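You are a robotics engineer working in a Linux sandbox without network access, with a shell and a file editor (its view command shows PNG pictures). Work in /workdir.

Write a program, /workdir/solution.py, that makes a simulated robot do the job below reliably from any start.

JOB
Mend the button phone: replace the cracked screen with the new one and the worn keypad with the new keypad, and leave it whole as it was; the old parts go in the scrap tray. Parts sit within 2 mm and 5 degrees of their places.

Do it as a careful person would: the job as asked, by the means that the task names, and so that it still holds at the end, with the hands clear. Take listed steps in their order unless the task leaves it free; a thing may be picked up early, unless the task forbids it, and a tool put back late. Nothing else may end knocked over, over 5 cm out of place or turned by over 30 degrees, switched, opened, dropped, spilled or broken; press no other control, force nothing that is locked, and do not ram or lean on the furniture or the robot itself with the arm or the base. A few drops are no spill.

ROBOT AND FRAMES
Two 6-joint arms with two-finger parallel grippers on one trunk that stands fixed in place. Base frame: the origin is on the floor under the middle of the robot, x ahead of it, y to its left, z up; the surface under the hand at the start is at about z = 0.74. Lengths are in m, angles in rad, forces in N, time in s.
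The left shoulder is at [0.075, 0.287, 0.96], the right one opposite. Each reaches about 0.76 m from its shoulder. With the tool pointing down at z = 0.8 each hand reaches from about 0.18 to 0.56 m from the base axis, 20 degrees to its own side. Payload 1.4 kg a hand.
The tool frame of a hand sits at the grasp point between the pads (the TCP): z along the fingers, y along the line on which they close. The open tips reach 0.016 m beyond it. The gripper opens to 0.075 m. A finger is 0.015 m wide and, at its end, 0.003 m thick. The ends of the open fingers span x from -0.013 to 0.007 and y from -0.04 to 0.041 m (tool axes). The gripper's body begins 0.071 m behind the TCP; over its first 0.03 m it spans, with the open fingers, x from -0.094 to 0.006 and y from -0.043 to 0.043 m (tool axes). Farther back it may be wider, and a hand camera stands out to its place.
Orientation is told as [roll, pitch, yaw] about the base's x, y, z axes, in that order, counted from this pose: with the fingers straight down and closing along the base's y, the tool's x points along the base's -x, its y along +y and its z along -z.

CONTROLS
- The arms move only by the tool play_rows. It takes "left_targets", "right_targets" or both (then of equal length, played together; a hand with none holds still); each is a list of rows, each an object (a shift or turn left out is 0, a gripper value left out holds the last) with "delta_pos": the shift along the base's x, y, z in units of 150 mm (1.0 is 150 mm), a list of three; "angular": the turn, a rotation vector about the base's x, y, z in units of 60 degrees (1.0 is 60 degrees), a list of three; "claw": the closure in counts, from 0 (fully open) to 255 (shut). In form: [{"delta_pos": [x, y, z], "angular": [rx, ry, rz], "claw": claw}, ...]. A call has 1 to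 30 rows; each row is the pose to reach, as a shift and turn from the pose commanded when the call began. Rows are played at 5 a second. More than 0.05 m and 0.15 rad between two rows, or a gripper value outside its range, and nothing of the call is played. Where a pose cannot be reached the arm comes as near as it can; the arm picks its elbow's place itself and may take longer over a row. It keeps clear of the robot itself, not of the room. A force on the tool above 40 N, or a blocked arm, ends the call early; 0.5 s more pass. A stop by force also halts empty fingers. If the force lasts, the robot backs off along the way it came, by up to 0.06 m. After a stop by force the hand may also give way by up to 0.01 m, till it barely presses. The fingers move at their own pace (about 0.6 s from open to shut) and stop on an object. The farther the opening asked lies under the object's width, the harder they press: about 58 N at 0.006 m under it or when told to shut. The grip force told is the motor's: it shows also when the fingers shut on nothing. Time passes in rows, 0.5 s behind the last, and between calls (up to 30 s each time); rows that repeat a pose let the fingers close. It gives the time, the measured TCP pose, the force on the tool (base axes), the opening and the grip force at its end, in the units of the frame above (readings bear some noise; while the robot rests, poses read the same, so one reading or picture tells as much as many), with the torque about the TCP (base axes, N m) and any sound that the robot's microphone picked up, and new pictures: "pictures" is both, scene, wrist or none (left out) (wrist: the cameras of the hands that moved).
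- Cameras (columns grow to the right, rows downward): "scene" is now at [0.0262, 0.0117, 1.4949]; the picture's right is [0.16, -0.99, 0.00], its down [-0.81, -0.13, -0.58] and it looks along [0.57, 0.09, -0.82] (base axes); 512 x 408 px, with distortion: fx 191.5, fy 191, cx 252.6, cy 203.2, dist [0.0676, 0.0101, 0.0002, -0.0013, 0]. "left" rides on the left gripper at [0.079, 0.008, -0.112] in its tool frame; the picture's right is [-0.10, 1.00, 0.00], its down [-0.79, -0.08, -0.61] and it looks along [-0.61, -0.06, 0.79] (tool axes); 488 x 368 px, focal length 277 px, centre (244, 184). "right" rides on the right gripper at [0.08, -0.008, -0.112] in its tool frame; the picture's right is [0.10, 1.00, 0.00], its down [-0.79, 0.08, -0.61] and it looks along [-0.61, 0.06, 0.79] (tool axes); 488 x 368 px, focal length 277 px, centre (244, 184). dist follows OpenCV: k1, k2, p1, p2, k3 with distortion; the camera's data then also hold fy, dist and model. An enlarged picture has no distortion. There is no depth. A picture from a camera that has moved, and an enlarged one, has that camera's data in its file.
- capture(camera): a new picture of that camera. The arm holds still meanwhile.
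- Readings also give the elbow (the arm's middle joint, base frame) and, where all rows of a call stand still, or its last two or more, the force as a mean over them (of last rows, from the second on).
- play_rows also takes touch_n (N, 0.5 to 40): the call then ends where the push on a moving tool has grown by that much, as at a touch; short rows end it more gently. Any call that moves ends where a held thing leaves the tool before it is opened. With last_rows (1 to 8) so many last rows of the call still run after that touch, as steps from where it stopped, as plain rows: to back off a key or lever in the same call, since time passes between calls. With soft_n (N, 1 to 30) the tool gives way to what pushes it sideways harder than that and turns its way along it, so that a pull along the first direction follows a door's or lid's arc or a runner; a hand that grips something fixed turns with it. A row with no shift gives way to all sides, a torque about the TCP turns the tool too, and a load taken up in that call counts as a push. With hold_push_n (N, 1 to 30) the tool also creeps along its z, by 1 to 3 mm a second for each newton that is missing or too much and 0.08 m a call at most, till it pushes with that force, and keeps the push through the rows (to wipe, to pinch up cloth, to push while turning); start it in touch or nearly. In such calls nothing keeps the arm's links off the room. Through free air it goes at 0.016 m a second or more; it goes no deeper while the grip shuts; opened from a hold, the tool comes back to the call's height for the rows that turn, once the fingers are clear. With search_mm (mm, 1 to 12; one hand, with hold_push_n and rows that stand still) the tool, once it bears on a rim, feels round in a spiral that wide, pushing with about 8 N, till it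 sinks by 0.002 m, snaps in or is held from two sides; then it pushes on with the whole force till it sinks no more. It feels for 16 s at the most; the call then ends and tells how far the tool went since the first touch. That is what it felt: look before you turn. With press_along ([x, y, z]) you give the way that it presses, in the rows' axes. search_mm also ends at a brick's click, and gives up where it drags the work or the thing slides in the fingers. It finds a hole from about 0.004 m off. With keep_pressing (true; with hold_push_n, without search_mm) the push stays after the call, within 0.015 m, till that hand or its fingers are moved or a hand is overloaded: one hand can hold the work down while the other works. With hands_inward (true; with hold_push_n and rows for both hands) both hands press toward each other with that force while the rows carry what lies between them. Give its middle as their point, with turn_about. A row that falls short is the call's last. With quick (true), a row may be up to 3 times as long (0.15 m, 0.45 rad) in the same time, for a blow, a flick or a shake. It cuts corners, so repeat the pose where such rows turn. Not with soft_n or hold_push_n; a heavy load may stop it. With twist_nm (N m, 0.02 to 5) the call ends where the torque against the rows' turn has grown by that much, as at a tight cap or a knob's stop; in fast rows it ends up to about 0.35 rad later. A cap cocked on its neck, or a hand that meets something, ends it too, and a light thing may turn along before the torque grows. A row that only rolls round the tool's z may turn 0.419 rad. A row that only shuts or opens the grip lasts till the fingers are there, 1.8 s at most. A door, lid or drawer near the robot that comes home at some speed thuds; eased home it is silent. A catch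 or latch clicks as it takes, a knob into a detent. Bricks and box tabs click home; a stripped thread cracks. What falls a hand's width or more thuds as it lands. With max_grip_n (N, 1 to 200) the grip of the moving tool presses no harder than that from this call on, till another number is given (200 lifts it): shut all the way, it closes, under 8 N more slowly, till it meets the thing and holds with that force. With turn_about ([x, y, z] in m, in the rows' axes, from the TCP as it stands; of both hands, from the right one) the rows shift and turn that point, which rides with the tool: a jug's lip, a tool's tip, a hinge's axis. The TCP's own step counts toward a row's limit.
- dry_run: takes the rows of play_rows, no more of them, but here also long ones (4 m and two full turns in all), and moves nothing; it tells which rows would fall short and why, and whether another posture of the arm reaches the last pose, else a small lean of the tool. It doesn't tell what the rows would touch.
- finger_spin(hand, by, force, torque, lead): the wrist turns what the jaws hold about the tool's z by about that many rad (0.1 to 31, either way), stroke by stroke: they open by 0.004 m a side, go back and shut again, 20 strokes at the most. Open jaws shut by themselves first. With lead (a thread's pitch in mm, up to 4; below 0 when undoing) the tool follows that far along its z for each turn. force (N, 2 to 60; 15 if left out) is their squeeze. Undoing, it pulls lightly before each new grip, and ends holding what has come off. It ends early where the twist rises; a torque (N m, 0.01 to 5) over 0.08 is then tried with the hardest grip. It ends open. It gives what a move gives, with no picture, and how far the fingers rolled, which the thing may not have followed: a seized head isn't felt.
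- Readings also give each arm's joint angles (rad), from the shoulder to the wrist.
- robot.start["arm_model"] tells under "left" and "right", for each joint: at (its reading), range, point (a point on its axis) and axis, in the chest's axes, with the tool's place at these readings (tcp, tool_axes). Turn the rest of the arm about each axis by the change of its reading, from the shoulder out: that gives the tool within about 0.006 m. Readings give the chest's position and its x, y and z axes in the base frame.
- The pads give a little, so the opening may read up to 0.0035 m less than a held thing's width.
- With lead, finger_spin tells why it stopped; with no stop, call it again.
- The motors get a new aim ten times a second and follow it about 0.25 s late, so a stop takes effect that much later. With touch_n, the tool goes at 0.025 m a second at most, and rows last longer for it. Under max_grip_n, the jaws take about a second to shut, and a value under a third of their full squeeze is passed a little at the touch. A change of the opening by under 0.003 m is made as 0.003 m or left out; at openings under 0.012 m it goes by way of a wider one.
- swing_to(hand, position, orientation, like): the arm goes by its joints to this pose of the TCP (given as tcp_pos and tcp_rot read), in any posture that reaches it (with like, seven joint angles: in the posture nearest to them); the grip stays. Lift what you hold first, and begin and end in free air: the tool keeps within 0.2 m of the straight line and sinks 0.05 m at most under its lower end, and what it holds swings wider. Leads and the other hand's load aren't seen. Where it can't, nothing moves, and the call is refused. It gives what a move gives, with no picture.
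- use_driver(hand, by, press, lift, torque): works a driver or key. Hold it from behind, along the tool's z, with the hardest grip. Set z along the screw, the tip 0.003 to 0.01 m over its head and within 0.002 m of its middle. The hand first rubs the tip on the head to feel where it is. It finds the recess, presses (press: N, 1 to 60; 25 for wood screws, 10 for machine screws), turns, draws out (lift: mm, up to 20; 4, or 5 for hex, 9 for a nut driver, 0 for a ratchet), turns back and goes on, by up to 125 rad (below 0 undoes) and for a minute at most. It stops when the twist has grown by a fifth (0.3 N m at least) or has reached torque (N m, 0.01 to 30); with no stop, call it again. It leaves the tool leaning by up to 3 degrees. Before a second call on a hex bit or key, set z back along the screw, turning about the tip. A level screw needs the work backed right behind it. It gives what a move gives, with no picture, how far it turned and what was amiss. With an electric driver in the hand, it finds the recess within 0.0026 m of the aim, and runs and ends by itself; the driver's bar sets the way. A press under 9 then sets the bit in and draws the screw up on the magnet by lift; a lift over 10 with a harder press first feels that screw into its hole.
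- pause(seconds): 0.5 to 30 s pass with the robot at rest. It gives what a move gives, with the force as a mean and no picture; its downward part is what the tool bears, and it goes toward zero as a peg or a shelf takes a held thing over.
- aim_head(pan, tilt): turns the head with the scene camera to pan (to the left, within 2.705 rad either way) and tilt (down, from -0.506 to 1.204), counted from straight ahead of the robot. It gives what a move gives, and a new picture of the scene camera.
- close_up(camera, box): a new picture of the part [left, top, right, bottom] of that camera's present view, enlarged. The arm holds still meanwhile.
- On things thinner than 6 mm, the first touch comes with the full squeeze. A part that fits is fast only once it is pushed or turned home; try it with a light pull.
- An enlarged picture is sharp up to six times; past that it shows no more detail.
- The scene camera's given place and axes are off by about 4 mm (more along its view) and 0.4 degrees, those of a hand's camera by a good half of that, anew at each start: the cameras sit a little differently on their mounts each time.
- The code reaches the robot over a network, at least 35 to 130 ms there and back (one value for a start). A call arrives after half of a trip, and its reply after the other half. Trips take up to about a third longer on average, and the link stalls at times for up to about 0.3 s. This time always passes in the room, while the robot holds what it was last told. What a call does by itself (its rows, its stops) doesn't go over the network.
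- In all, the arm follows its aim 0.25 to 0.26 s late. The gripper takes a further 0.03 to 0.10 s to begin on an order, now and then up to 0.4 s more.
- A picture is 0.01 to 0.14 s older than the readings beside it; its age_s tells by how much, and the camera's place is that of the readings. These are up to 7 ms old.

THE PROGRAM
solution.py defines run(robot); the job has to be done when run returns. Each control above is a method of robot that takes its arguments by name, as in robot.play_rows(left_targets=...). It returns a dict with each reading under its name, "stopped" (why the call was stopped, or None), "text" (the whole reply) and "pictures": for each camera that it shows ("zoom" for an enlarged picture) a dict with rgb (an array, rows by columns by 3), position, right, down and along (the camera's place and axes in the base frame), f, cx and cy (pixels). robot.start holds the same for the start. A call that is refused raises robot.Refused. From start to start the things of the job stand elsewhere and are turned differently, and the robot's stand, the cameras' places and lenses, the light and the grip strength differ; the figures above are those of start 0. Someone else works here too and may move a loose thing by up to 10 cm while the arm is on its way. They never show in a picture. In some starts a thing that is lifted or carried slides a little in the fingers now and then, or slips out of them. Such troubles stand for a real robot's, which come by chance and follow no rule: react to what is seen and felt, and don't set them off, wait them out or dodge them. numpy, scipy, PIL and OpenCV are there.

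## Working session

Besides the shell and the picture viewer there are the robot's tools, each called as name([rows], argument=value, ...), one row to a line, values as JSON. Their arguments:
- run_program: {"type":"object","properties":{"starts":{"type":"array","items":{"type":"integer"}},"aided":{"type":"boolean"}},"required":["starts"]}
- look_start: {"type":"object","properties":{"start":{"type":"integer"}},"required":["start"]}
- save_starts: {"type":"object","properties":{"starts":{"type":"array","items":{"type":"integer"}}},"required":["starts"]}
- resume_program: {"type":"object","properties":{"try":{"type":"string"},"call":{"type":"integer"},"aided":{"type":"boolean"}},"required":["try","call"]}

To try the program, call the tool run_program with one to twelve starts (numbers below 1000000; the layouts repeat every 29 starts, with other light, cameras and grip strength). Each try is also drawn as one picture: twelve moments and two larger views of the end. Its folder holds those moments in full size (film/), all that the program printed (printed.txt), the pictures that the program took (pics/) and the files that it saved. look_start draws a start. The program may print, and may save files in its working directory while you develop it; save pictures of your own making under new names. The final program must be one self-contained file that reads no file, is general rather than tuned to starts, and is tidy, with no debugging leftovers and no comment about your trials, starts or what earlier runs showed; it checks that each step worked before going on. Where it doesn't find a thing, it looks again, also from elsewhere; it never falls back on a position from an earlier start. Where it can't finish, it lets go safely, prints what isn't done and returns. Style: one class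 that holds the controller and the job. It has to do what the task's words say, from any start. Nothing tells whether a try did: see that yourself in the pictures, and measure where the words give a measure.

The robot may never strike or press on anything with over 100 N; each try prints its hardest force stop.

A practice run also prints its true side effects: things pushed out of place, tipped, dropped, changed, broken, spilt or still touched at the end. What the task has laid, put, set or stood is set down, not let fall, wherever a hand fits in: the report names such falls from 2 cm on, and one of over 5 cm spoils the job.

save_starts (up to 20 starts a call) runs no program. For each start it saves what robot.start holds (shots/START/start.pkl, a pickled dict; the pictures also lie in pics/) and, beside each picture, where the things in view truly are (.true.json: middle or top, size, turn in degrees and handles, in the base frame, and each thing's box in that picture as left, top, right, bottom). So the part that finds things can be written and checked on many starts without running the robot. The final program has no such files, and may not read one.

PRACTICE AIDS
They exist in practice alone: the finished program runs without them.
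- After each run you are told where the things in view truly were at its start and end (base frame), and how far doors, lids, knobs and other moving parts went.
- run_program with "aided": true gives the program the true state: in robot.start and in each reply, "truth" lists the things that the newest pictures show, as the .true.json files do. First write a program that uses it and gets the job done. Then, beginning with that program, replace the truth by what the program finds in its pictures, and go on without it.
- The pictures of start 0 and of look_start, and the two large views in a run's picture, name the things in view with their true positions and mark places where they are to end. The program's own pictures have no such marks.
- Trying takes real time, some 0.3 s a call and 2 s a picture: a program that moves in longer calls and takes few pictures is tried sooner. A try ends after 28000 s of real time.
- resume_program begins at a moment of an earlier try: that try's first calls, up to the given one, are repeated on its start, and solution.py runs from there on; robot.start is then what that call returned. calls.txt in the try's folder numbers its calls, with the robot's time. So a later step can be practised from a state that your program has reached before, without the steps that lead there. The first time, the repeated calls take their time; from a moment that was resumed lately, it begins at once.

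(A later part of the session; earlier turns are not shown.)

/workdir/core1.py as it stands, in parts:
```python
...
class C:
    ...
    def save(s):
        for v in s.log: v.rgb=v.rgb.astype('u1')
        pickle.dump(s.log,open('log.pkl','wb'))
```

View /workdir/runs/043_start140/film.png

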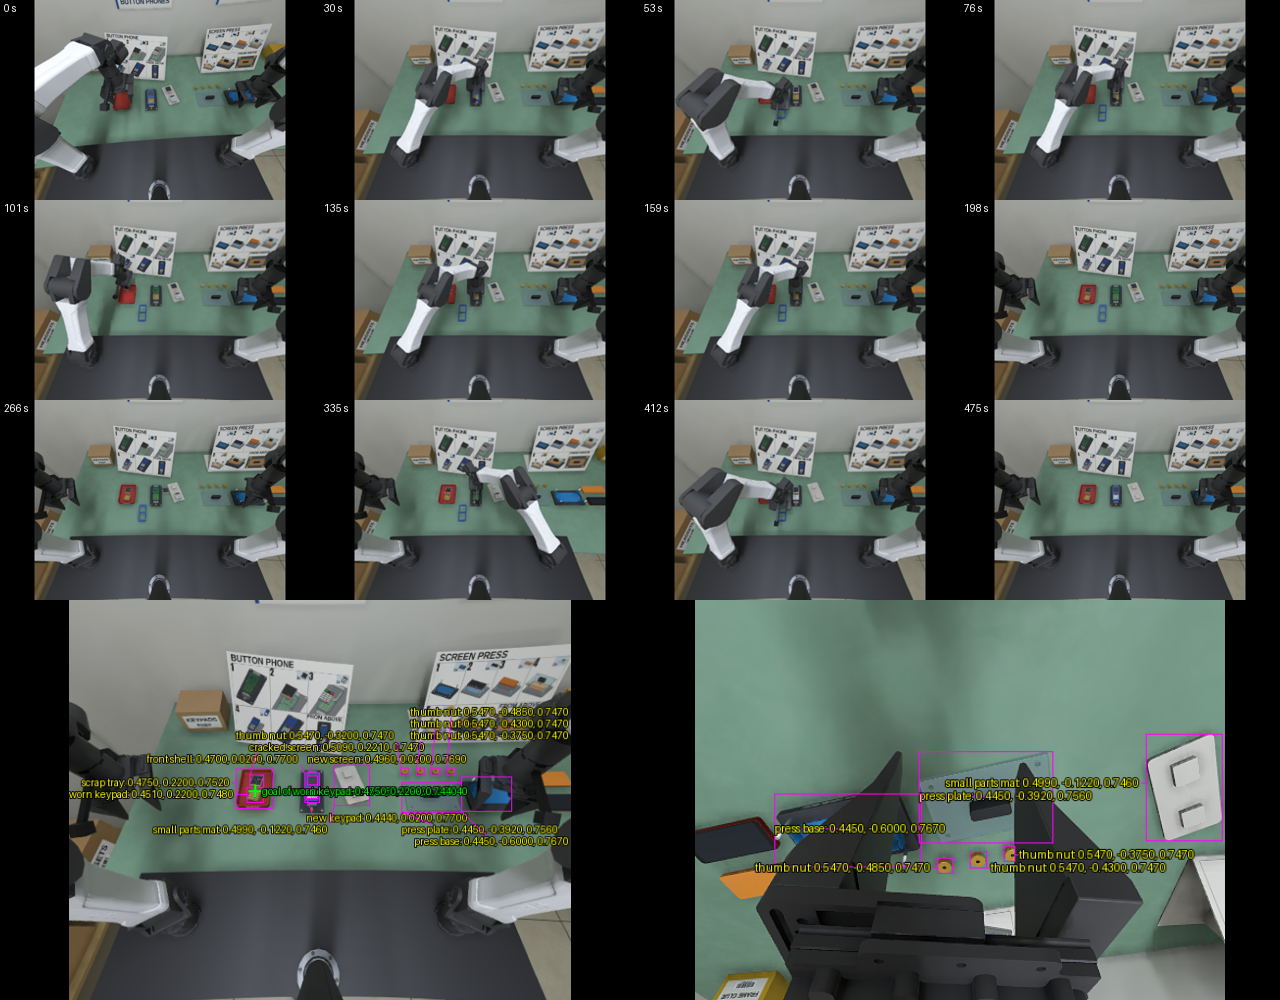

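run_program(starts=[145,146,147,148,149,150,151,152,153,154])

```text
start 145: the program ran to its end; ended at 384 s after 305 calls; force stops 0; side effects: none; picture: runs/044_start145/film.png
truly, at the start (base frame, m): new screen middle [0.49, -0.216, 0.756], turned -124.0 degrees; new keypad middle [0.421, -0.169, 0.757], turned -124.0 degrees; front shell middle [0.47, -0.03, 0.77], turned -90.0 degrees; cracked screen middle [0.496, -0.03, 0.769], turned -90.0 degrees; worn keypad middle [0.444, -0.03, 0.77], turned -90.0 degrees; mend scrap top [0.475, 0.17, 0.744], turned -90.0 degrees; small parts mat middle [0.455, -0.193, 0.746], turned -124.0 degrees; scrap tray middle [0.475, 0.17, 0.752], turned -90.0 degrees; thumb nut middle [0.547, -0.37, 0.747], turned 0.0 degrees; press plate middle [0.445, -0.442, 0.756], turned -90.0 degrees
truly, at the end (base frame, m): new screen middle [0.496, -0.03, 0.769], turned -90.0 degrees; new keypad middle [0.444, -0.03, 0.77], turned -90.0 degrees; front shell middle [0.47, -0.03, 0.77], turned -90.0 degrees; cracked screen middle [0.514, 0.171, 0.747], turned -105.0 degrees; worn keypad middle [0.445, 0.17, 0.748], turned -108.0 degrees; mend scrap top [0.475, 0.17, 0.744], turned -90.0 degrees; press plate middle [0.445, -0.442, 0.756], turned -90.0 degrees; thumb nut middle [0.547, -0.425, 0.747], turned 0.0 degrees; thumb nut middle [0.547, -0.37, 0.747], turned 0.0 degrees; small parts mat middle [0.455, -0.193, 0.746], turned -124.0 degrees; thumb nut middle [0.547, -0.48, 0.747], turned 0.0 degrees; press base middle [0.445, -0.65, 0.767], turned -90.0 degrees; thumb nut middle [0.547, -0.535, 0.747], turned 0.0 degrees; scrap tray middle [0.475, 0.17, 0.752], turned -90.0 degrees
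The phone is mended.

start 146: the program ran to its end; ended at 375 s after 307 calls; force stops 0; side effects: none; picture: runs/044_start146/film.png
truly, at the start (base frame, m): new screen middle [0.455, -0.23, 0.756], turned -115.0 degrees; new keypad middle [0.379, -0.194, 0.757], turned -115.0 degrees; front shell middle [0.47, -0.03, 0.77], turned -90.0 degrees; cracked screen middle [0.496, -0.03, 0.769], turned -90.0 degrees; worn keypad middle [0.444, -0.03, 0.77], turned -90.0 degrees; mend scrap top [0.475, 0.17, 0.744], turned -90.0 degrees; small parts mat middle [0.417, -0.212, 0.746], turned -115.0 degrees; thumb nut middle [0.547, -0.37, 0.747], turned 0.0 degrees; scrap tray middle [0.475, 0.17, 0.752], turned -90.0 degrees; press plate middle [0.445, -0.442, 0.756], turned -90.0 degrees; leaflet middle [0.706, -0.162, 0.873], turned -86.0 degrees; thumb nut middle [0.547, -0.425, 0.747], turned 0.0 degrees; thumb nut middle [0.547, -0.48, 0.747], turned 0.0 degrees
truly, at the end (base frame, m): new screen middle [0.496, -0.03, 0.769], turned -90.0 degrees; new keypad middle [0.444, -0.03, 0.77], turned -90.0 degrees; front shell middle [0.47, -0.03, 0.77], turned -90.0 degrees; cracked screen middle [0.516, 0.169, 0.747], turned -106.0 degrees; worn keypad middle [0.441, 0.171, 0.748], turned -109.0 degrees; mend scrap top [0.475, 0.17, 0.744], turned -90.0 degrees; press plate middle [0.445, -0.442, 0.756], turned -90.0 degrees; small parts mat middle [0.417, -0.212, 0.746], turned -115.0 degrees; thumb nut middle [0.547, -0.425, 0.747], turned 0.0 degrees; thumb nut middle [0.547, -0.37, 0.747], turned 0.0 degrees; thumb nut middle [0.547, -0.48, 0.747], turned 0.0 degrees; press base middle [0.445, -0.65, 0.767], turned -90.0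 degrees; thumb nut middle [0.547, -0.535, 0.747], turned 0.0 degrees; scrap tray middle [0.475, 0.17, 0.752], turned -90.0 degrees
The phone is mended.

start 147: the program ran to its end; ended at 385 s after 304 calls; force stops 0; side effects: none; picture: runs/044_start147/film.png
truly, at the start (base frame, m): new screen middle [0.522, -0.204, 0.756], turned -88.0 degrees; new keypad middle [0.438, -0.206, 0.757], turned -88.0 degrees; front shell middle [0.47, -0.03, 0.77], turned -90.0 degrees; cracked screen middle [0.496, -0.03, 0.769], turned -90.0 degrees; worn keypad middle [0.444, -0.03, 0.77], turned -90.0 degrees; press plate middle [0.445, -0.442, 0.756], turned -90.0 degrees; scrap tray middle [0.475, 0.17, 0.752], turned -90.0 degrees; press base middle [0.445, -0.65, 0.767], turned -90.0 degrees; thumb nut middle [0.547, -0.48, 0.747], turned 0.0 degrees; thumb nut middle [0.547, -0.535, 0.747], turned 0.0 degrees; thumb nut middle [0.547, -0.425, 0.747], turned 0.0 degrees; thumb nut middle [0.547, -0.37, 0.747], turned 0.0 degrees; small parts mat middle [0.48, -0.205, 0.746], turned -88.0 degrees
truly, at the end (base frame, m): new screen middle [0.496, -0.03, 0.769], turned -90.0 degrees; new keypad middle [0.444, -0.03, 0.77], turned -90.0 degrees; front shell middle [0.47, -0.03, 0.77], turned -90.0 degrees; cracked screen middle [0.513, 0.17, 0.747], turned -107.0 degrees; worn keypad middle [0.441, 0.17, 0.748], turned -110.0 degrees; mend scrap top [0.475, 0.17, 0.744], turned -90.0 degrees; press plate middle [0.445, -0.442, 0.756], turned -90.0 degrees; thumb nut middle [0.547, -0.425, 0.747], turned 0.0 degrees; thumb nut middle [0.547, -0.37, 0.747], turned 0.0 degrees; thumb nut middle [0.547, -0.48, 0.747], turned 0.0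 degrees; small parts mat middle [0.48, -0.205, 0.746], turned -88.0 degrees; press base middle [0.445, -0.65, 0.767], turned -90.0 degrees; thumb nut middle [0.547, -0.535, 0.747], turned 0.0 degrees; scrap tray middle [0.475, 0.17, 0.752], turned -90.0 degrees
The phone is mended.

start 148: the program ran to its end; ended at 342 s after 264 calls; force stops 0; side effects: none; picture: runs/044_start148/film.png
truly, at the start (base frame, m): new screen middle [0.55, -0.328, 0.756], turned -110.0 degrees; new keypad middle [0.471, -0.298, 0.757], turned -110.0 degrees; front shell middle [0.47, -0.13, 0.77], turned -90.0 degrees; cracked screen middle [0.496, -0.13, 0.769], turned -90.0 degrees; worn keypad middle [0.444, -0.13, 0.77], turned -90.0 degrees; mend scrap top [0.475, 0.07, 0.744], turned -90.0 degrees; scrap tray middle [0.475, 0.07, 0.752], turned -90.0 degrees; small parts mat middle [0.511, -0.313, 0.746], turned -110.0 degrees; press plate middle [0.445, -0.542, 0.756], turned -90.0 degrees; thumb nut middle [0.547, -0.47, 0.747], turned 0.0 degrees
truly, at the end (base frame, m): new screen middle [0.496, -0.13, 0.769], turned -90.0 degrees; new keypad middle [0.444, -0.13, 0.77], turned -90.0 degrees; front shell middle [0.47, -0.13, 0.77], turned -90.0 degrees; cracked screen middle [0.513, 0.072, 0.747], turned -51.0 degrees; worn keypad middle [0.443, 0.071, 0.748], turned -46.0 degrees; mend scrap top [0.475, 0.07, 0.744], turned -90.0 degrees; press plate middle [0.445, -0.542, 0.756], turned -90.0 degrees; small parts mat middle [0.511, -0.313, 0.746], turned -110.0 degrees; thumb nut middle [0.547, -0.47, 0.747], turned 0.0 degrees; thumb nut middle [0.547, -0.525, 0.747], turned 0.0 degrees; thumb nut middle [0.547, -0.58, 0.747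], turned 0.0 degrees
The phone is mended.

start 149: the program ran to its end; ended at 390 s after 323 calls; force stops 0; side effects: none; picture: runs/044_start149/film.png
truly, at the start (base frame, m): new screen middle [0.539, -0.315, 0.756], turned -80.0 degrees; new keypad middle [0.456, -0.329, 0.757], turned -80.0 degrees; front shell middle [0.47, -0.13, 0.77], turned -90.0 degrees; cracked screen middle [0.496, -0.13, 0.769], turned -90.0 degrees; worn keypad middle [0.444, -0.13, 0.77], turned -90.0 degrees; mend scrap top [0.475, 0.07, 0.744], turned -90.0 degrees; scrap tray middle [0.475, 0.07, 0.752], turned -90.0 degrees; small parts mat middle [0.498, -0.322, 0.746], turned -80.0 degrees; thumb nut middle [0.547, -0.47, 0.747], turned 0.0 degrees; press plate middle [0.445, -0.542, 0.756], turned -90.0 degrees
truly, at the end (base frame, m): new screen middle [0.496, -0.13, 0.769], turned -90.0 degrees; new keypad middle [0.444, -0.13, 0.77], turned -90.0 degrees; front shell middle [0.47, -0.13, 0.77], turned -90.0 degrees; cracked screen middle [0.512, 0.074, 0.747], turned -50.0 degrees; worn keypad middle [0.444, 0.074, 0.748], turned -45.0 degrees; mend scrap top [0.475, 0.07, 0.744], turned -90.0 degrees; press plate middle [0.445, -0.542, 0.756], turned -90.0 degrees; small parts mat middle [0.498, -0.322, 0.746], turned -80.0 degrees; thumb nut middle [0.547, -0.47, 0.747], turned 0.0 degrees; thumb nut middle [0.547, -0.525, 0.747], turned 0.0 degrees; thumb nut middle [0.547, -0.58, 0.747], turned 0.0 degrees; scrap tray middle [0.475, 0.07, 0.752], turned -90.0 degrees
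The phone is mended.

start 150: the program ran to its end; ended at 343 s after 280 calls; force stops 0; side effects: none; picture: runs/044_start150/film.png
truly, at the start (base frame, m): new screen middle [0.484, -0.294, 0.756], turned -115.0 degrees; new keypad middle [0.408, -0.258, 0.757], turned -115.0 degrees; front shell middle [0.47, -0.13, 0.77], turned -90.0 degrees; cracked screen middle [0.496, -0.13, 0.769], turned -90.0 degrees; worn keypad middle [0.444, -0.13, 0.77], turned -90.0 degrees; mend scrap top [0.475, 0.07, 0.744], turned -90.0 degrees; small parts mat middle [0.446, -0.276, 0.746], turned -115.0 degrees; scrap tray middle [0.475, 0.07, 0.752], turned -90.0 degrees; press plate middle [0.445, -0.542, 0.756], turned -90.0 degrees; thumb nut middle [0.547, -0.47, 0.747], turned 0.0 degrees; thumb nut middle [0.547, -0.525, 0.747], turned 0.0 degrees
truly, at the end (base frame, m): new screen middle [0.496, -0.13, 0.769], turned -90.0 degrees; new keypad middle [0.444, -0.13, 0.77], turned -90.0 degrees; front shell middle [0.47, -0.13, 0.77], turned -90.0 degrees; cracked screen middle [0.513, 0.074, 0.747], turned -50.0 degrees; worn keypad middle [0.44, 0.071, 0.748], turned -45.0 degrees; mend scrap top [0.475, 0.07, 0.744], turned -90.0 degrees; small parts mat middle [0.446, -0.276, 0.746], turned -115.0 degrees; press plate middle [0.445, -0.542, 0.756], turned -90.0 degrees; thumb nut middle [0.547, -0.47, 0.747], turned 0.0 degrees; thumb nut middle [0.547, -0.525, 0.747], turned 0.0 degrees; thumb nut middle [0.547, -0.58, 0.747], turned 0.0 degrees
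The phone is mended.

start 151: the program ran to its end; ended at 393 s after 307 calls; force stops 0; side effects: none; picture: runs/044_start151/film.png
truly, at the start (base frame, m): new screen middle [0.392, -0.159, 0.756], turned -62.0 degrees; new keypad middle [0.318, -0.198, 0.757], turned -62.0 degrees; front shell middle [0.47, -0.03, 0.77], turned -90.0 degrees; cracked screen middle [0.496, -0.03, 0.769], turned -90.0 degrees; worn keypad middle [0.444, -0.03, 0.77], turned -90.0 degrees; mend scrap top [0.475, 0.17, 0.744], turned -90.0 degrees; scrap tray middle [0.475, 0.17, 0.752], turned -90.0 degrees; small parts mat middle [0.355, -0.178, 0.746], turned -62.0 degrees; leaflet middle [0.673, 0.066, 0.873], turned -89.0 degrees; press plate middle [0.445, -0.442, 0.756], turned -90.0 degrees
truly, at the end (base frame, m): new screen middle [0.496, -0.03, 0.769], turned -90.0 degrees; new keypad middle [0.444, -0.03, 0.77], turned -90.0 degrees; front shell middle [0.47, -0.03, 0.77], turned -90.0 degrees; cracked screen middle [0.515, 0.17, 0.747], turned -106.0 degrees; worn keypad middle [0.444, 0.17, 0.748], turned -109.0 degrees; mend scrap top [0.475, 0.17, 0.744], turned -90.0 degrees; press plate middle [0.445, -0.442, 0.756], turned -90.0 degrees; small parts mat middle [0.355, -0.178, 0.746], turned -62.0 degrees; thumb nut middle [0.547, -0.37, 0.747], turned 0.0 degrees; thumb nut middle [0.547, -0.425, 0.747], turned 0.0 degrees; thumb nut middle [0.547, -0.48, 0.747], turned 0.0 degrees; press base middle [0.445, -0.65, 0.767], turned -90.0 degrees; thumb nut middle [0.547, -0.535, 0.747], turned 0.0 degrees; scrap tray middle [0.475, 0.17, 0.752], turned -90.0 degrees
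The phone is mended.

start 152: the program ran to its end; ended at 386 s after 317 calls; force stops 0; side effects: none; picture: runs/044_start152/film.png
truly, at the start (base frame, m): new screen middle [0.544, -0.28, 0.756], turned -105.0 degrees; new keypad middle [0.463, -0.259, 0.757], turned -105.0 degrees; front shell middle [0.47, -0.08, 0.77], turned -90.0 degrees; cracked screen middle [0.496, -0.08, 0.769], turned -90.0 degrees; worn keypad middle [0.444, -0.08, 0.77], turned -90.0 degrees; mend scrap top [0.475, 0.12, 0.744], turned -90.0 degrees; scrap tray middle [0.475, 0.12, 0.752], turned -90.0 degrees; small parts mat middle [0.504, -0.269, 0.746], turned -105.0 degrees; press plate middle [0.445, -0.492, 0.756], turned -90.0 degrees; thumb nut middle [0.547, -0.475, 0.747], turned 0.0 degrees; thumb nut middle [0.547, -0.53, 0.747], turned 0.0 degrees
truly, at the end (base frame, m): new screen middle [0.496, -0.08, 0.769], turned -90.0 degrees; new keypad middle [0.444, -0.08, 0.77], turned -90.0 degrees; front shell middle [0.47, -0.08, 0.77], turned -90.0 degrees; cracked screen middle [0.516, 0.118, 0.747], turned -111.0 degrees; worn keypad middle [0.448, 0.119, 0.748], turned -114.0 degrees; mend scrap top [0.476, 0.119, 0.744], turned -90.0 degrees; press plate middle [0.445, -0.492, 0.756], turned -90.0 degrees; small parts mat middle [0.504, -0.269, 0.746], turned -105.0 degrees; thumb nut middle [0.547, -0.42, 0.747], turned 0.0 degrees; thumb nut middle [0.547, -0.475, 0.747], turned 0.0 degrees; thumb nut middle [0.547, -0.53, 0.747], turned 0.0 degrees; thumb nut middle [0.547, -0.585, 0.747], turned 0.0 degrees; press base middle [0.445, -0.7, 0.767], turned -90.0 degrees; scrap tray middle [0.476, 0.119, 0.752], turned -90.0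 degrees
The phone is mended.

start 153: the program ran to its end; ended at 380 s after 302 calls; force stops 0; side effects: none; picture: runs/044_start153/film.png
truly, at the start (base frame, m): new screen middle [0.535, -0.35, 0.756], turned -111.0 degrees; new keypad middle [0.457, -0.32, 0.757], turned -111.0 degrees; front shell middle [0.47, -0.13, 0.77], turned -90.0 degrees; cracked screen middle [0.496, -0.13, 0.769], turned -90.0 degrees; worn keypad middle [0.444, -0.13, 0.77], turned -90.0 degrees; mend scrap top [0.475, 0.07, 0.744], turned -90.0 degrees; small parts mat middle [0.496, -0.335, 0.746], turned -111.0 degrees; press plate middle [0.445, -0.542, 0.756], turned -90.0 degrees; scrap tray middle [0.475, 0.07, 0.752], turned -90.0 degrees; thumb nut middle [0.547, -0.47, 0.747], turned 0.0 degrees; thumb nut middle [0.547, -0.525, 0.747], turned 0.0 degrees; thumb nut middle [0.547, -0.58, 0.747], turned 0.0 degrees; thumb nut middle [0.547, -0.635, 0.747], turned 0.0 degrees
truly, at the end (base frame, m): new screen middle [0.496, -0.13, 0.769], turned -90.0 degrees; new keypad middle [0.444, -0.13, 0.77], turned -90.0 degrees; front shell middle [0.47, -0.13, 0.77], turned -90.0 degrees; cracked screen middle [0.513, 0.072, 0.747], turned -51.0 degrees; worn keypad middle [0.442, 0.072, 0.748], turned -45.0 degrees; mend scrap top [0.475, 0.07, 0.744], turned -90.0 degrees; press plate middle [0.445, -0.542, 0.756], turned -90.0 degrees; small parts mat middle [0.496, -0.335, 0.746], turned -111.0 degrees; thumb nut middle [0.547, -0.47, 0.747], turned 0.0 degrees; thumb nut middle [0.547, -0.525, 0.747], turned 0.0 degrees; thumb nut middle [0.547, -0.58, 0.747], turned 0.0 degrees
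The phone is mended.

start 154: the program ran to its end; ended at 377 s after 306 calls; force stops 0; side effects: none; picture: runs/044_start154/film.png
truly, at the start (base frame, m): new screen middle [0.412, -0.21, 0.756], turned -93.0 degrees; new keypad middle [0.328, -0.206, 0.757], turned -93.0 degrees; front shell middle [0.47, -0.08, 0.77], turned -90.0 degrees; cracked screen middle [0.496, -0.08, 0.769], turned -90.0 degrees; worn keypad middle [0.444, -0.08, 0.77], turned -90.0 degrees; mend scrap top [0.475, 0.12, 0.744], turned -90.0 degrees; small parts mat middle [0.37, -0.208, 0.746], turned -93.0 degrees; scrap tray middle [0.475, 0.12, 0.752], turned -90.0 degrees; press plate middle [0.445, -0.492, 0.756], turned -90.0 degrees; thumb nut middle [0.547, -0.475, 0.747], turned 0.0 degrees; thumb nut middle [0.547, -0.53, 0.747], turned 0.0 degrees; thumb nut middle [0.547, -0.585, 0.747], turned 0.0 degrees
truly, at the end (base frame, m): new screen middle [0.496, -0.08, 0.769], turned -90.0 degrees; new keypad middle [0.444, -0.08, 0.77], turned -90.0 degrees; front shell middle [0.47, -0.08, 0.77], turned -90.0 degrees; cracked screen middle [0.518, 0.118, 0.747], turned -111.0 degrees; worn keypad middle [0.444, 0.12, 0.748], turned -114.0 degrees; mend scrap top [0.475, 0.12, 0.744], turned -90.0 degrees; press plate middle [0.445, -0.492, 0.756], turned -90.0 degrees; small parts mat middle [0.37, -0.208, 0.746], turned -93.0 degrees; thumb nut middle [0.547, -0.42, 0.747], turned 0.0 degrees; thumb nut middle [0.547, -0.475, 0.747], turned 0.0 degrees; thumb nut middle [0.547, -0.53, 0.747], turned 0.0 degrees; thumb nut middle [0.547, -0.585, 0.747], turned 0.0 degrees; press base middle [0.445, -0.7, 0.767], turned -90.0 degrees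; scrap tray middle [0.475, 0.12, 0.752], turned -90.0 degrees
The phone is mended.
```

```bash
cd /workdir && md5sum solution.py solution_v5_final.py && wc -l solution.py && python -m py_compile solution.py && echo compiled
```

```text
9bea333643f90967b5c245e743249384  solution.py
9bea333643f90967b5c245e743249384  solution_v5_final.py
1360 solution.py
compiled
```

run_program(starts=[155,156,157,158,159,160,161,162,163])

```text
start 155: the program ran to its end; ended at 468 s after 349 calls; force stops 0; side effects: none; picture: runs/045_start155/film.png
truly, at the start (base frame, m): new screen middle [0.484, -0.174, 0.756], turned -99.0 degrees; new keypad middle [0.401, -0.161, 0.757], turned -99.0 degrees; front shell middle [0.52, 0.02, 0.77], turned -90.0 degrees; cracked screen middle [0.546, 0.02, 0.769], turned -90.0 degrees; worn keypad middle [0.494, 0.02, 0.77], turned -90.0 degrees; mend scrap top [0.525, 0.22, 0.744], turned -90.0 degrees; small parts mat middle [0.443, -0.168, 0.746], turned -99.0 degrees; scrap tray middle [0.525, 0.22, 0.752], turned -90.0 degrees; press plate middle [0.495, -0.392, 0.756], turned -90.0 degrees; thumb nut middle [0.597, -0.32, 0.747], turned 0.0 degrees; thumb nut middle [0.597, -0.375, 0.747], turned 0.0 degrees
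truly, at the end (base frame, m): new screen middle [0.546, 0.02, 0.769], turned -90.0 degrees; new keypad middle [0.494, 0.02, 0.77], turned -90.0 degrees; front shell middle [0.52, 0.02, 0.77], turned -90.0 degrees; cracked screen middle [0.566, 0.221, 0.747], turned -98.0 degrees; worn keypad middle [0.492, 0.221, 0.748], turned -99.0 degrees; mend scrap top [0.525, 0.22, 0.744], turned -90.0 degrees; press plate middle [0.495, -0.392, 0.756], turned -90.0 degrees; small parts mat middle [0.443, -0.168, 0.746], turned -99.0 degrees; press base middle [0.495, -0.6, 0.767], turned -90.0 degrees; scrap tray middle [0.525, 0.22, 0.752], turned -90.0 degrees; thumb nut middle [0.597, -0.375, 0.747], turned 0.0 degrees; thumb nut middle [0.597, -0.43, 0.747], turned 0.0 degrees; thumb nut middle [0.597, -0.32, 0.747], turned 0.0 degrees; thumb nut middle [0.597, -0.485, 0.747], turned 0.0 degrees
The phone is mended.

start 156: the program ran to its end; ended at 447 s after 351 calls; force stops 0; side effects: none; picture: runs/045_start156/film.png
truly, at the start (base frame, m): new screen middle [0.477, -0.161, 0.756], turned -78.0 degrees; new keypad middle [0.394, -0.177, 0.757], turned -78.0 degrees; front shell middle [0.52, 0.02, 0.77], turned -90.0 degrees; cracked screen middle [0.546, 0.02, 0.769], turned -90.0 degrees; worn keypad middle [0.494, 0.02, 0.77], turned -90.0 degrees; mend scrap top [0.525, 0.22, 0.744], turned -90.0 degrees; small parts mat middle [0.436, -0.169, 0.746], turned -78.0 degrees; scrap tray middle [0.525, 0.22, 0.752], turned -90.0 degrees; press plate middle [0.495, -0.392, 0.756], turned -90.0 degrees; thumb nut middle [0.597, -0.32, 0.747], turned 0.0 degrees; thumb nut middle [0.597, -0.375, 0.747], turned 0.0 degrees
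truly, at the end (base frame, m): new screen middle [0.546, 0.02, 0.769], turned -90.0 degrees; new keypad middle [0.494, 0.02, 0.77], turned -90.0 degrees; front shell middle [0.52, 0.02, 0.77], turned -90.0 degrees; cracked screen middle [0.564, 0.219, 0.747], turned -98.0 degrees; worn keypad middle [0.497, 0.22, 0.748], turned -99.0 degrees; mend scrap top [0.525, 0.22, 0.744], turned -90.0 degrees; press plate middle [0.495, -0.392, 0.756], turned -90.0 degrees; small parts mat middle [0.436, -0.169, 0.746], turned -78.0 degrees; press base middle [0.495, -0.6, 0.767], turned -90.0 degrees; scrap tray middle [0.525, 0.22, 0.752], turned -90.0 degrees; thumb nut middle [0.597, -0.375, 0.747], turned 0.0 degrees; thumb nut middle [0.597, -0.43, 0.747], turned 0.0 degrees; thumb nut middle [0.597, -0.32, 0.747], turned 0.0 degrees; thumb nut middle [0.597, -0.485, 0.747], turned 0.0 degrees
The phone is mended.

start 157: the program ran to its end; ended at 463 s after 335 calls; force stops 0; side effects: none; picture: runs/045_start157/film.png
truly, at the start (base frame, m): new screen middle [0.536, -0.114, 0.756], turned -68.0 degrees; new keypad middle [0.457, -0.145, 0.757], turned -68.0 degrees; front shell middle [0.52, 0.07, 0.77], turned -90.0 degrees; cracked screen middle [0.546, 0.07, 0.769], turned -90.0 degrees; worn keypad middle [0.494, 0.07, 0.77], turned -90.0 degrees; press plate middle [0.495, -0.342, 0.756], turned -90.0 degrees; press base middle [0.495, -0.55, 0.767], turned -90.0 degrees; scrap tray middle [0.525, 0.27, 0.752], turned -90.0 degrees; thumb nut middle [0.597, -0.435, 0.747], turned 0.0 degrees; thumb nut middle [0.597, -0.38, 0.747], turned 0.0 degrees; thumb nut middle [0.597, -0.325, 0.747], turned 0.0 degrees; small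 parts mat middle [0.497, -0.13, 0.746], turned -68.0 degrees; glued phone middle [0.47, -0.74, 0.745], turned -90.0 degrees; thumb nut middle [0.597, -0.27, 0.747], turned 0.0 degrees
truly, at the end (base frame, m): new screen middle [0.546, 0.07, 0.769], turned -90.0 degrees; new keypad middle [0.494, 0.07, 0.77], turned -90.0 degrees; front shell middle [0.52, 0.07, 0.77], turned -90.0 degrees; cracked screen middle [0.559, 0.27, 0.747], turned -94.0 degrees; worn keypad middle [0.492, 0.27, 0.748], turned -94.0 degrees; mend scrap top [0.525, 0.27, 0.744], turned -90.0 degrees; press plate middle [0.495, -0.342, 0.756], turned -90.0 degrees; press base middle [0.495, -0.55, 0.767], turned -90.0 degrees; scrap tray middle [0.525, 0.27, 0.752], turned -90.0 degrees; thumb nut middle [0.597, -0.38, 0.747], turned 0.0 degrees; thumb nut middle [0.597, -0.435, 0.747], turned 0.0 degrees; thumb nut middle [0.597, -0.325, 0.747], turned 0.0 degrees; thumb nut middle [0.597, -0.27, 0.747], turned 0.0 degrees; small parts mat middle [0.497, -0.13, 0.746], turned -68.0 degrees
The phone is mended.

start 158: the program ran to its end; ended at 368 s after 293 calls; force stops 0; side effects: none; picture: runs/045_start158/film.png
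truly, at the start (base frame, m): new screen middle [0.509, -0.174, 0.756], turned -104.0 degrees; new keypad middle [0.427, -0.154, 0.757], turned -104.0 degrees; front shell middle [0.47, -0.03, 0.77], turned -90.0 degrees; cracked screen middle [0.496, -0.03, 0.769], turned -90.0 degrees; worn keypad middle [0.444, -0.03, 0.77], turned -90.0 degrees; mend scrap top [0.475, 0.17, 0.744], turned -90.0 degrees; small parts mat middle [0.468, -0.164, 0.746], turned -104.0 degrees; scrap tray middle [0.475, 0.17, 0.752], turned -90.0 degrees; press plate middle [0.445, -0.442, 0.756], turned -90.0 degrees; thumb nut middle [0.547, -0.425, 0.747], turned 0.0 degrees; leaflet middle [0.702, -0.084, 0.873], turned -83.0 degrees; thumb nut middle [0.547, -0.48, 0.747], turned 0.0 degrees; thumb nut middle [0.547, -0.535, 0.747], turned 0.0 degrees
truly, at the end (base frame, m): new screen middle [0.496, -0.03, 0.769], turned -90.0 degrees; new keypad middle [0.444, -0.03, 0.77], turned -90.0 degrees; front shell middle [0.47, -0.03, 0.77], turned -90.0 degrees; cracked screen middle [0.511, 0.168, 0.747], turned -108.0 degrees; worn keypad middle [0.442, 0.167, 0.748], turned -111.0 degrees; mend scrap top [0.475, 0.17, 0.744], turned -90.0 degrees; press plate middle [0.445, -0.442, 0.756], turned -90.0 degrees; thumb nut middle [0.547, -0.425, 0.747], turned 0.0 degrees; thumb nut middle [0.547, -0.37, 0.747], turned 0.0 degrees; thumb nut middle [0.547, -0.48, 0.747], turned 0.0 degrees; press base middle [0.445, -0.65, 0.767], turned -90.0 degrees; thumb nut middle [0.547, -0.535, 0.747], turned 0.0 degrees; small parts mat middle [0.468, -0.164, 0.746], turned -104.0 degrees; scrap tray middle [0.475, 0.17, 0.752], turned -90.0 degrees
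The phone is mended.

start 159: the program ran to its end; ended at 481 s after 346 calls; force stops 0; side effects: none; picture: runs/045_start159/film.png
truly, at the start (base frame, m): new screen middle [0.433, -0.118, 0.756], turned -73.0 degrees; new keypad middle [0.353, -0.143, 0.757], turned -73.0 degrees; front shell middle [0.52, 0.02, 0.77], turned -90.0 degrees; cracked screen middle [0.546, 0.02, 0.769], turned -90.0 degrees; worn keypad middle [0.494, 0.02, 0.77], turned -90.0 degrees; mend scrap top [0.525, 0.22, 0.744], turned -90.0 degrees; small parts mat middle [0.393, -0.13, 0.746], turned -73.0 degrees; scrap tray middle [0.525, 0.22, 0.752], turned -90.0 degrees; press plate middle [0.495, -0.392, 0.756], turned -90.0 degrees; thumb nut middle [0.597, -0.32, 0.747], turned 0.0 degrees
truly, at the end (base frame, m): new screen middle [0.546, 0.02, 0.769], turned -90.0 degrees; new keypad middle [0.494, 0.02, 0.77], turned -90.0 degrees; front shell middle [0.52, 0.02, 0.77], turned -90.0 degrees; cracked screen middle [0.563, 0.22, 0.747], turned -98.0 degrees; worn keypad middle [0.494, 0.22, 0.748], turned -100.0 degrees; mend scrap top [0.525, 0.22, 0.744], turned -90.0 degrees; press plate middle [0.495, -0.392, 0.756], turned -90.0 degrees; small parts mat middle [0.393, -0.13, 0.746], turned -73.0 degrees; press base middle [0.495, -0.6, 0.767], turned -90.0 degrees; scrap tray middle [0.525, 0.22, 0.752], turned -90.0 degrees; thumb nut middle [0.597, -0.375, 0.747], turned 0.0 degrees; thumb nut middle [0.597, -0.43, 0.747], turned 0.0 degrees; thumb nut middle [0.597, -0.32, 0.747], turned 0.0 degrees; thumb nut middle [0.597, -0.485, 0.747], turned 0.0 degrees
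The phone is mended.

start 160: the program ran to its end; ended at 377 s after 309 calls; force stops 0; side effects: none; picture: runs/045_start160/film.png
truly, at the start (base frame, m): new screen middle [0.56, -0.237, 0.756], turned -90.0 degrees; new keypad middle [0.476, -0.237, 0.757], turned -90.0 degrees; front shell middle [0.47, -0.13, 0.77], turned -90.0 degrees; cracked screen middle [0.496, -0.13, 0.769], turned -90.0 degrees; worn keypad middle [0.444, -0.13, 0.77], turned -90.0 degrees; mend scrap top [0.475, 0.07, 0.744], turned -90.0 degrees; small parts mat middle [0.518, -0.237, 0.746], turned -90.0 degrees; scrap tray middle [0.475, 0.07, 0.752], turned -90.0 degrees; thumb nut middle [0.547, -0.47, 0.747], turned 0.0 degrees; press plate middle [0.445, -0.542, 0.756], turned -90.0 degrees; thumb nut middle [0.547, -0.525, 0.747], turned 0.0 degrees
truly, at the end (base frame, m): new screen middle [0.496, -0.13, 0.769], turned -90.0 degrees; new keypad middle [0.444, -0.13, 0.77], turned -90.0 degrees; front shell middle [0.47, -0.13, 0.77], turned -90.0 degrees; cracked screen middle [0.511, 0.071, 0.747], turned -50.0 degrees; worn keypad middle [0.446, 0.075, 0.748], turned -46.0 degrees; mend scrap top [0.475, 0.07, 0.744], turned -90.0 degrees; press plate middle [0.445, -0.542, 0.756], turned -90.0 degrees; thumb nut middle [0.547, -0.47, 0.747], turned 0.0 degrees; small parts mat middle [0.518, -0.237, 0.746], turned -90.0 degrees; thumb nut middle [0.547, -0.525, 0.747], turned 0.0 degrees; thumb nut middle [0.547, -0.58, 0.747], turned 0.0 degrees; scrap tray middle [0.475, 0.07, 0.752], turned -90.0 degrees
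The phone is mended.

start 161: the program ran to its end; ended at 363 s after 305 calls; force stops 0; side effects: none; picture: runs/045_start161/film.png
truly, at the start (base frame, m): new screen middle [0.431, -0.254, 0.756], turned -100.0 degrees; new keypad middle [0.348, -0.24, 0.757], turned -100.0 degrees; front shell middle [0.47, -0.13, 0.77], turned -90.0 degrees; cracked screen middle [0.496, -0.13, 0.769], turned -90.0 degrees; worn keypad middle [0.444, -0.13, 0.77], turned -90.0 degrees; mend scrap top [0.475, 0.07, 0.744], turned -90.0 degrees; small parts mat middle [0.39, -0.247, 0.746], turned -100.0 degrees; scrap tray middle [0.475, 0.07, 0.752], turned -90.0 degrees; thumb nut middle [0.547, -0.47, 0.747], turned 0.0 degrees; press plate middle [0.445, -0.542, 0.756], turned -90.0 degrees; thumb nut middle [0.547, -0.525, 0.747], turned 0.0 degrees; leaflet middle [0.736, -0.173, 0.873], turned -84.0 degrees
truly, at the end (base frame, m): new screen middle [0.496, -0.13, 0.769], turned -90.0 degrees; new keypad middle [0.444, -0.13, 0.77], turned -90.0 degrees; front shell middle [0.47, -0.13, 0.77], turned -90.0 degrees; cracked screen middle [0.511, 0.072, 0.747], turned -50.0 degrees; worn keypad middle [0.444, 0.07, 0.748], turned -46.0 degrees; mend scrap top [0.475, 0.07, 0.744], turned -90.0 degrees; small parts mat middle [0.39, -0.247, 0.746], turned -100.0 degrees; press plate middle [0.445, -0.542, 0.756], turned -90.0 degrees; thumb nut middle [0.547, -0.47, 0.747], turned 0.0 degrees; thumb nut middle [0.547, -0.525, 0.747], turned 0.0 degrees; thumb nut middle [0.547, -0.58, 0.747], turned 0.0 degrees; press base middle [0.445, -0.75, 0.767], turned -90.0 degrees
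Mishap: the front shell slipped out of the fingers
The phone is mended.

start 162: the program ran to its end; ended at 436 s after 367 calls; force stops 0; side effects: none; picture: runs/045_start162/film.png
truly, at the start (base frame, m): new screen middle [0.491, -0.167, 0.756], turned -60.0 degrees; new keypad middle [0.419, -0.209, 0.757], turned -60.0 degrees; front shell middle [0.47, -0.03, 0.77], turned -90.0 degrees; cracked screen middle [0.496, -0.03, 0.769], turned -90.0 degrees; worn keypad middle [0.444, -0.03, 0.77], turned -90.0 degrees; mend scrap top [0.475, 0.17, 0.744], turned -90.0 degrees; small parts mat middle [0.455, -0.188, 0.746], turned -60.0 degrees; scrap tray middle [0.475, 0.17, 0.752], turned -90.0 degrees; press plate middle [0.445, -0.442, 0.756], turned -90.0 degrees; thumb nut middle [0.547, -0.37, 0.747], turned 0.0 degrees; thumb nut middle [0.547, -0.425, 0.747], turned 0.0 degrees
truly, at the end (base frame, m): new screen middle [0.496, -0.03, 0.769], turned -90.0 degrees; new keypad middle [0.444, -0.03, 0.77], turned -90.0 degrees; front shell middle [0.47, -0.03, 0.77], turned -90.0 degrees; cracked screen middle [0.509, 0.17, 0.747], turned -106.0 degrees; worn keypad middle [0.442, 0.17, 0.748], turned -109.0 degrees; mend scrap top [0.475, 0.17, 0.744], turned -90.0 degrees; press plate middle [0.445, -0.442, 0.756], turned -90.0 degrees; thumb nut middle [0.547, -0.37, 0.747], turned 0.0 degrees; thumb nut middle [0.547, -0.425, 0.747], turned 0.0 degrees; small parts mat middle [0.455, -0.188, 0.746], turned -60.0 degrees; thumb nut middle [0.547, -0.48, 0.747], turned 0.0 degrees; press base middle [0.445, -0.65, 0.767], turned -90.0 degrees; thumb nut middle [0.547, -0.535, 0.747], turned 0.0 degrees; scrap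 tray middle [0.475, 0.17, 0.752], turned -90.0 degrees
The phone is mended.

start 163: the program ran to its end; ended at 373 s after 303 calls; force stops 0; side effects: none; picture: runs/045_start163/film.png
truly, at the start (base frame, m): new screen middle [0.622, -0.319, 0.756], turned -99.0 degrees; new keypad middle [0.539, -0.306, 0.757], turned -99.0 degrees; front shell middle [0.52, -0.13, 0.77], turned -90.0 degrees; cracked screen middle [0.546, -0.13, 0.769], turned -90.0 degrees; worn keypad middle [0.494, -0.13, 0.77], turned -90.0 degrees; mend scrap top [0.525, 0.07, 0.744], turned -90.0 degrees; scrap tray middle [0.525, 0.07, 0.752], turned -90.0 degrees; press plate middle [0.495, -0.542, 0.756], turned -90.0 degrees; press base middle [0.495, -0.75, 0.767], turned -90.0 degrees; thumb nut middle [0.597, -0.525, 0.747], turned 0.0 degrees; thumb nut middle [0.597, -0.47, 0.747], turned 0.0 degrees; thumb nut middle [0.597, -0.58, 0.747], turned 0.0 degrees
truly, at the end (base frame, m): new screen middle [0.546, -0.13, 0.769], turned -90.0 degrees; new keypad middle [0.494, -0.13, 0.77], turned -90.0 degrees; front shell middle [0.52, -0.13, 0.77], turned -90.0 degrees; cracked screen middle [0.562, 0.072, 0.747], turned -53.0 degrees; worn keypad middle [0.495, 0.074, 0.748], turned -49.0 degrees; mend scrap top [0.525, 0.07, 0.744], turned -90.0 degrees; press plate middle [0.495, -0.542, 0.756], turned -90.0 degrees; small parts mat middle [0.581, -0.312, 0.746], turned -99.0 degrees; thumb nut middle [0.597, -0.47, 0.747], turned 0.0 degrees; thumb nut middle [0.597, -0.525, 0.747], turned 0.0 degrees; thumb nut middle [0.597, -0.58, 0.747], turned 0.0 degrees
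The phone is mended.
```

View /workdir/runs/045_start161/film.png

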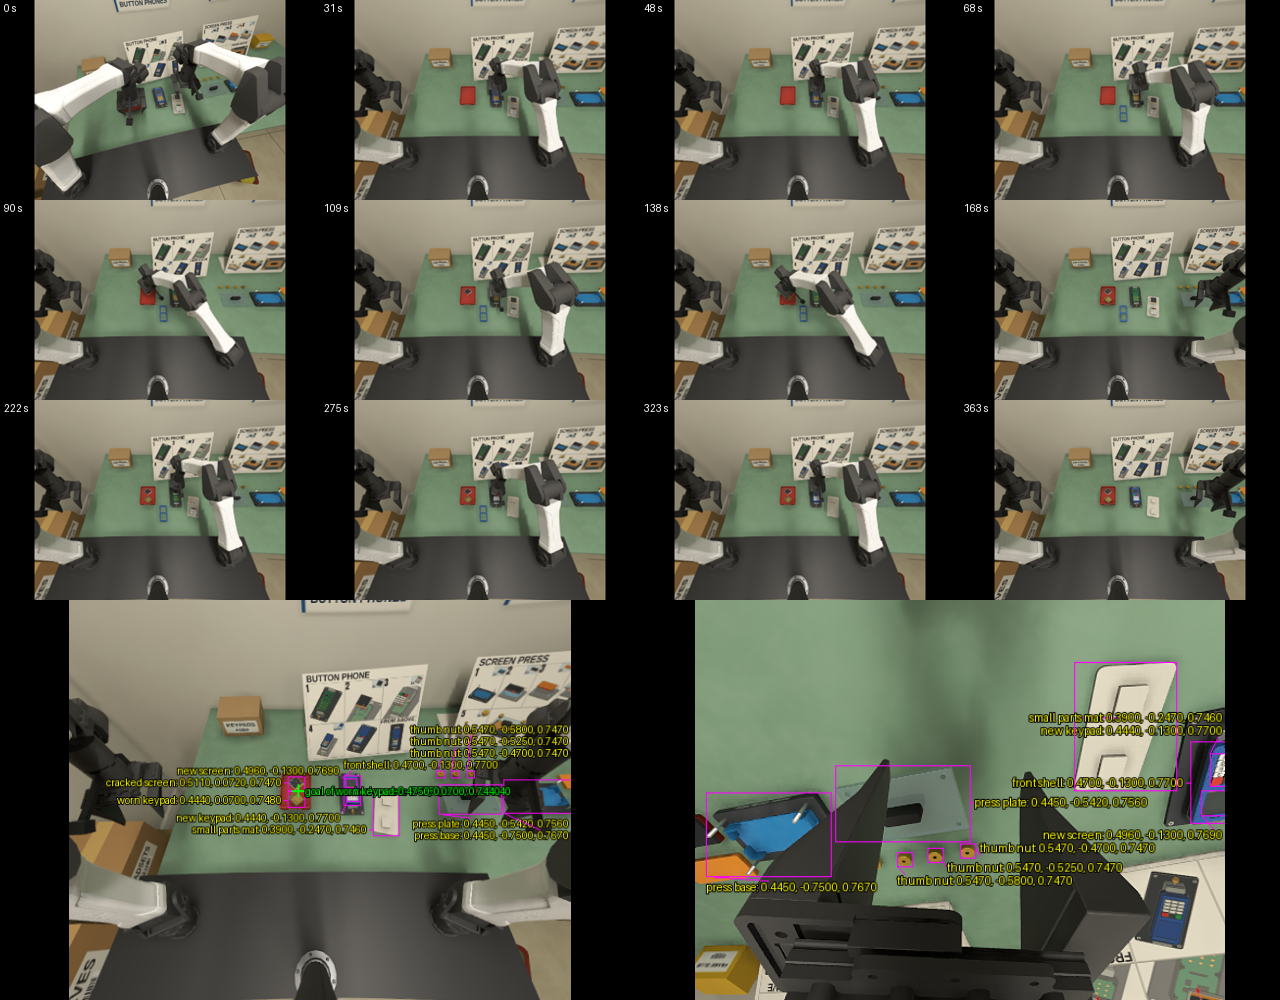

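```bash
cd /workdir && for s in $(seq 135 163); do for d in runs/*_start$s; do echo "$d: $(tr '\n' '|' < $d/printed.txt)"; done; done; echo; ls runs/045_start161; echo; grep -n "slipped out of the fingers" solution.py; md5sum solution.py
```

```text
runs/043_start135: The phone is mended.|
runs/043_start136: The phone is mended.|
runs/043_start137: The phone is mended.|
runs/043_start138: The phone is mended.|
runs/043_start139: The phone is mended.|
runs/043_start140: Mishap: the new screen slipped out of the fingers|The phone is mended.|
runs/043_start141: The phone is mended.|
runs/043_start142: The phone is mended.|
runs/043_start143: The phone is mended.|
runs/043_start144: The phone is mended.|
runs/044_start145: The phone is mended.|
runs/044_start146: The phone is mended.|
runs/044_start147: The phone is mended.|
runs/044_start148: The phone is mended.|
runs/044_start149: The phone is mended.|
runs/044_start150: The phone is mended.|
runs/044_start151: The phone is mended.|
runs/044_start152: The phone is mended.|
runs/044_start153: The phone is mended.|
runs/044_start154: The phone is mended.|
runs/045_start155: The phone is mended.|
runs/045_start156: The phone is mended.|
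runs/045_start157: The phone is mended.|
runs/045_start158: The phone is mended.|
runs/045_start159: The phone is mended.|
runs/045_start160: The phone is mended.|
runs/045_start161: Mishap: the front shell slipped out of the fingers|The phone is mended.|
runs/045_start162: The phone is mended.|
runs/045_start163: The phone is mended.|

calls.txt
film
film.png
pics
printed.txt
solution.py

644:                raise RuntimeError(f"the {part.name} slipped out of the fingers")
9bea333643f90967b5c245e743249384  solution.py
```

```bash
cd /workdir && sed -n 630,650p solution.py; echo ...; cut -c1-170 runs/045_start161/calls.txt | sed -n 1,75p; ls runs/045_start161/pics | grep png | head -40
```

```text
                change = difference(command @ inverse(TIPS), hand.command @ inverse(TIPS))
                rows.append({"delta_pos": (change[:3] / 150).tolist(), "angular": (change[3:] * 3 / np.pi).tolist()})
                if width is not None:
                    rows[-1]["claw"] = round(255 * (1 - min(width, 75) / 75))
            self.follow(hand, command, self.call("play_rows", **{hand.name + "_targets": rows}, **options)["stopped"])

    def follow(self, hand, command, stopped):
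        """Notes where a move has left the hand and its load, and whether it went well."""
        hand.command, hand.parked = self.read(hand) if stopped else command, False
        part = hand.load
        if part:
            part.pose = self.tool(hand) @ hand.held
            if self.width(hand) < part.wide - 6:
                hand.load = None
                raise RuntimeError(f"the {part.name} slipped out of the fingers")
        if stopped:
            raise RuntimeError(f"the {hand.name} hand was {stopped}")

    def move(self, hand, *goals, **options):
        """Takes the hand along straight lines; each joint's command leads by what friction holds it back."""
        stops = [self.read(hand)] + [moved(goal, -hand.fix[:3], -hand.fix[3:]) for goal in goals]
...
1 1.6 s swing_to
2 2.8 s swing_to
3 4.0 s aim_head
4 4.0 s close_up
5 4.1 s close_up
6 7.5 s aim_head
7 7.6 s close_up
8 7.6 s close_up
9 24.9 s play_rows
10 25.7 s swing_to
11 25.8 s close_up
12 27.3 s play_rows
13 28.1 s swing_to
14 28.1 s close_up
15 29.3 s play_rows
16 30.7 s play_rows
17 30.8 s close_up
18 31.9 s play_rows
19 33.0 s play_rows
20 34.0 s play_rows
21 34.1 s close_up
22 36.3 s play_rows
23 37.2 s play_rows
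24 38.6 s play_rows
25 39.6 s play_rows
26 40.8 s play_rows
27 41.9 s play_rows
28 42.0 s close_up
29 43.9 s play_rows
30 44.9 s play_rows
31 45.8 s play_rows
32 46.8 s play_rows
33 47.8 s play_rows
34 48.8 s play_rows
35 49.9 s play_rows
36 50.0 s close_up
37 53.2 s play_rows
38 53.9 s swing_to
39 55.5 s play_rows
40 57.5 s play_rows
41 59.0 s swing_to
42 60.0 s aim_head
43 60.1 s close_up
44 60.2 s close_up
45 67.5 s play_rows
46 68.3 s swing_to
47 68.3 s close_up
48 68.5 s close_up
49 70.4 s play_rows
50 71.5 s play_rows
51 71.6 s close_up
52 72.6 s play_rows
53 74.0 s play_rows
54 74.1 s close_up
55 76.5 s play_rows
56 77.5 s play_rows
57 78.7 s play_rows
58 78.7 s close_up
59 81.2 s play_rows
60 84.4 s play_rows
61 85.2 s swing_to
62 85.2 s close_up
63 86.6 s play_rows
64 87.3 s swing_to
65 88.5 s play_rows
66 89.5 s play_rows
67 90.5 s play_rows
68 91.4 s play_rows
69 92.4 s play_rows
70 93.8 s play_rows
71 95.0 s play_rows
72 96.5 s play_rows
73 97.7 s play_rows
74 97.8 s close_up
75 100.0 s play_rows
000_left.png
000_right.png
000_scene.png
003_scene.png
004_zoom.png
005_zoom.png
006_scene.png
007_zoom.png
008_zoom.png
012_zoom.png
015_zoom.png
019_zoom.png
023_zoom.png
032_zoom.png
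041_zoom.png
049_scene.png
050_zoom.png
051_zoom.png
055_zoom.png
056_zoom.png
059_zoom.png
063_zoom.png
068_zoom.png
073_zoom.png
087_zoom.png
092_zoom.png
093_zoom.png
095_zoom.png
101_zoom.png
116_zoom.png
120_zoom.png
125_zoom.png
130_zoom.png
143_zoom.png
147_scene.png
148_zoom.png
149_zoom.png
153_zoom.png
155_zoom.png
162_zoom.png
```

```bash
cd /workdir && python - <<'E'
from PIL import Image, ImageDraw
names=['032_zoom','041_zoom','049_scene','050_zoom','055_zoom','056_zoom']
W=Image.new('RGB',(1500,800))
for i,n in enumerate(names):
    im=Image.open(f'runs/045_start161/pics/{n}.png').convert('RGB'); im.thumbnail((500,400))
    ImageDraw.Draw(im).text((4,4),n,fill=(255,255,0))
    W.paste(im,(500*(i%3),400*(i//3)))
W.save('/tmp/slip161.png')
E
```

```text
(no output)
```

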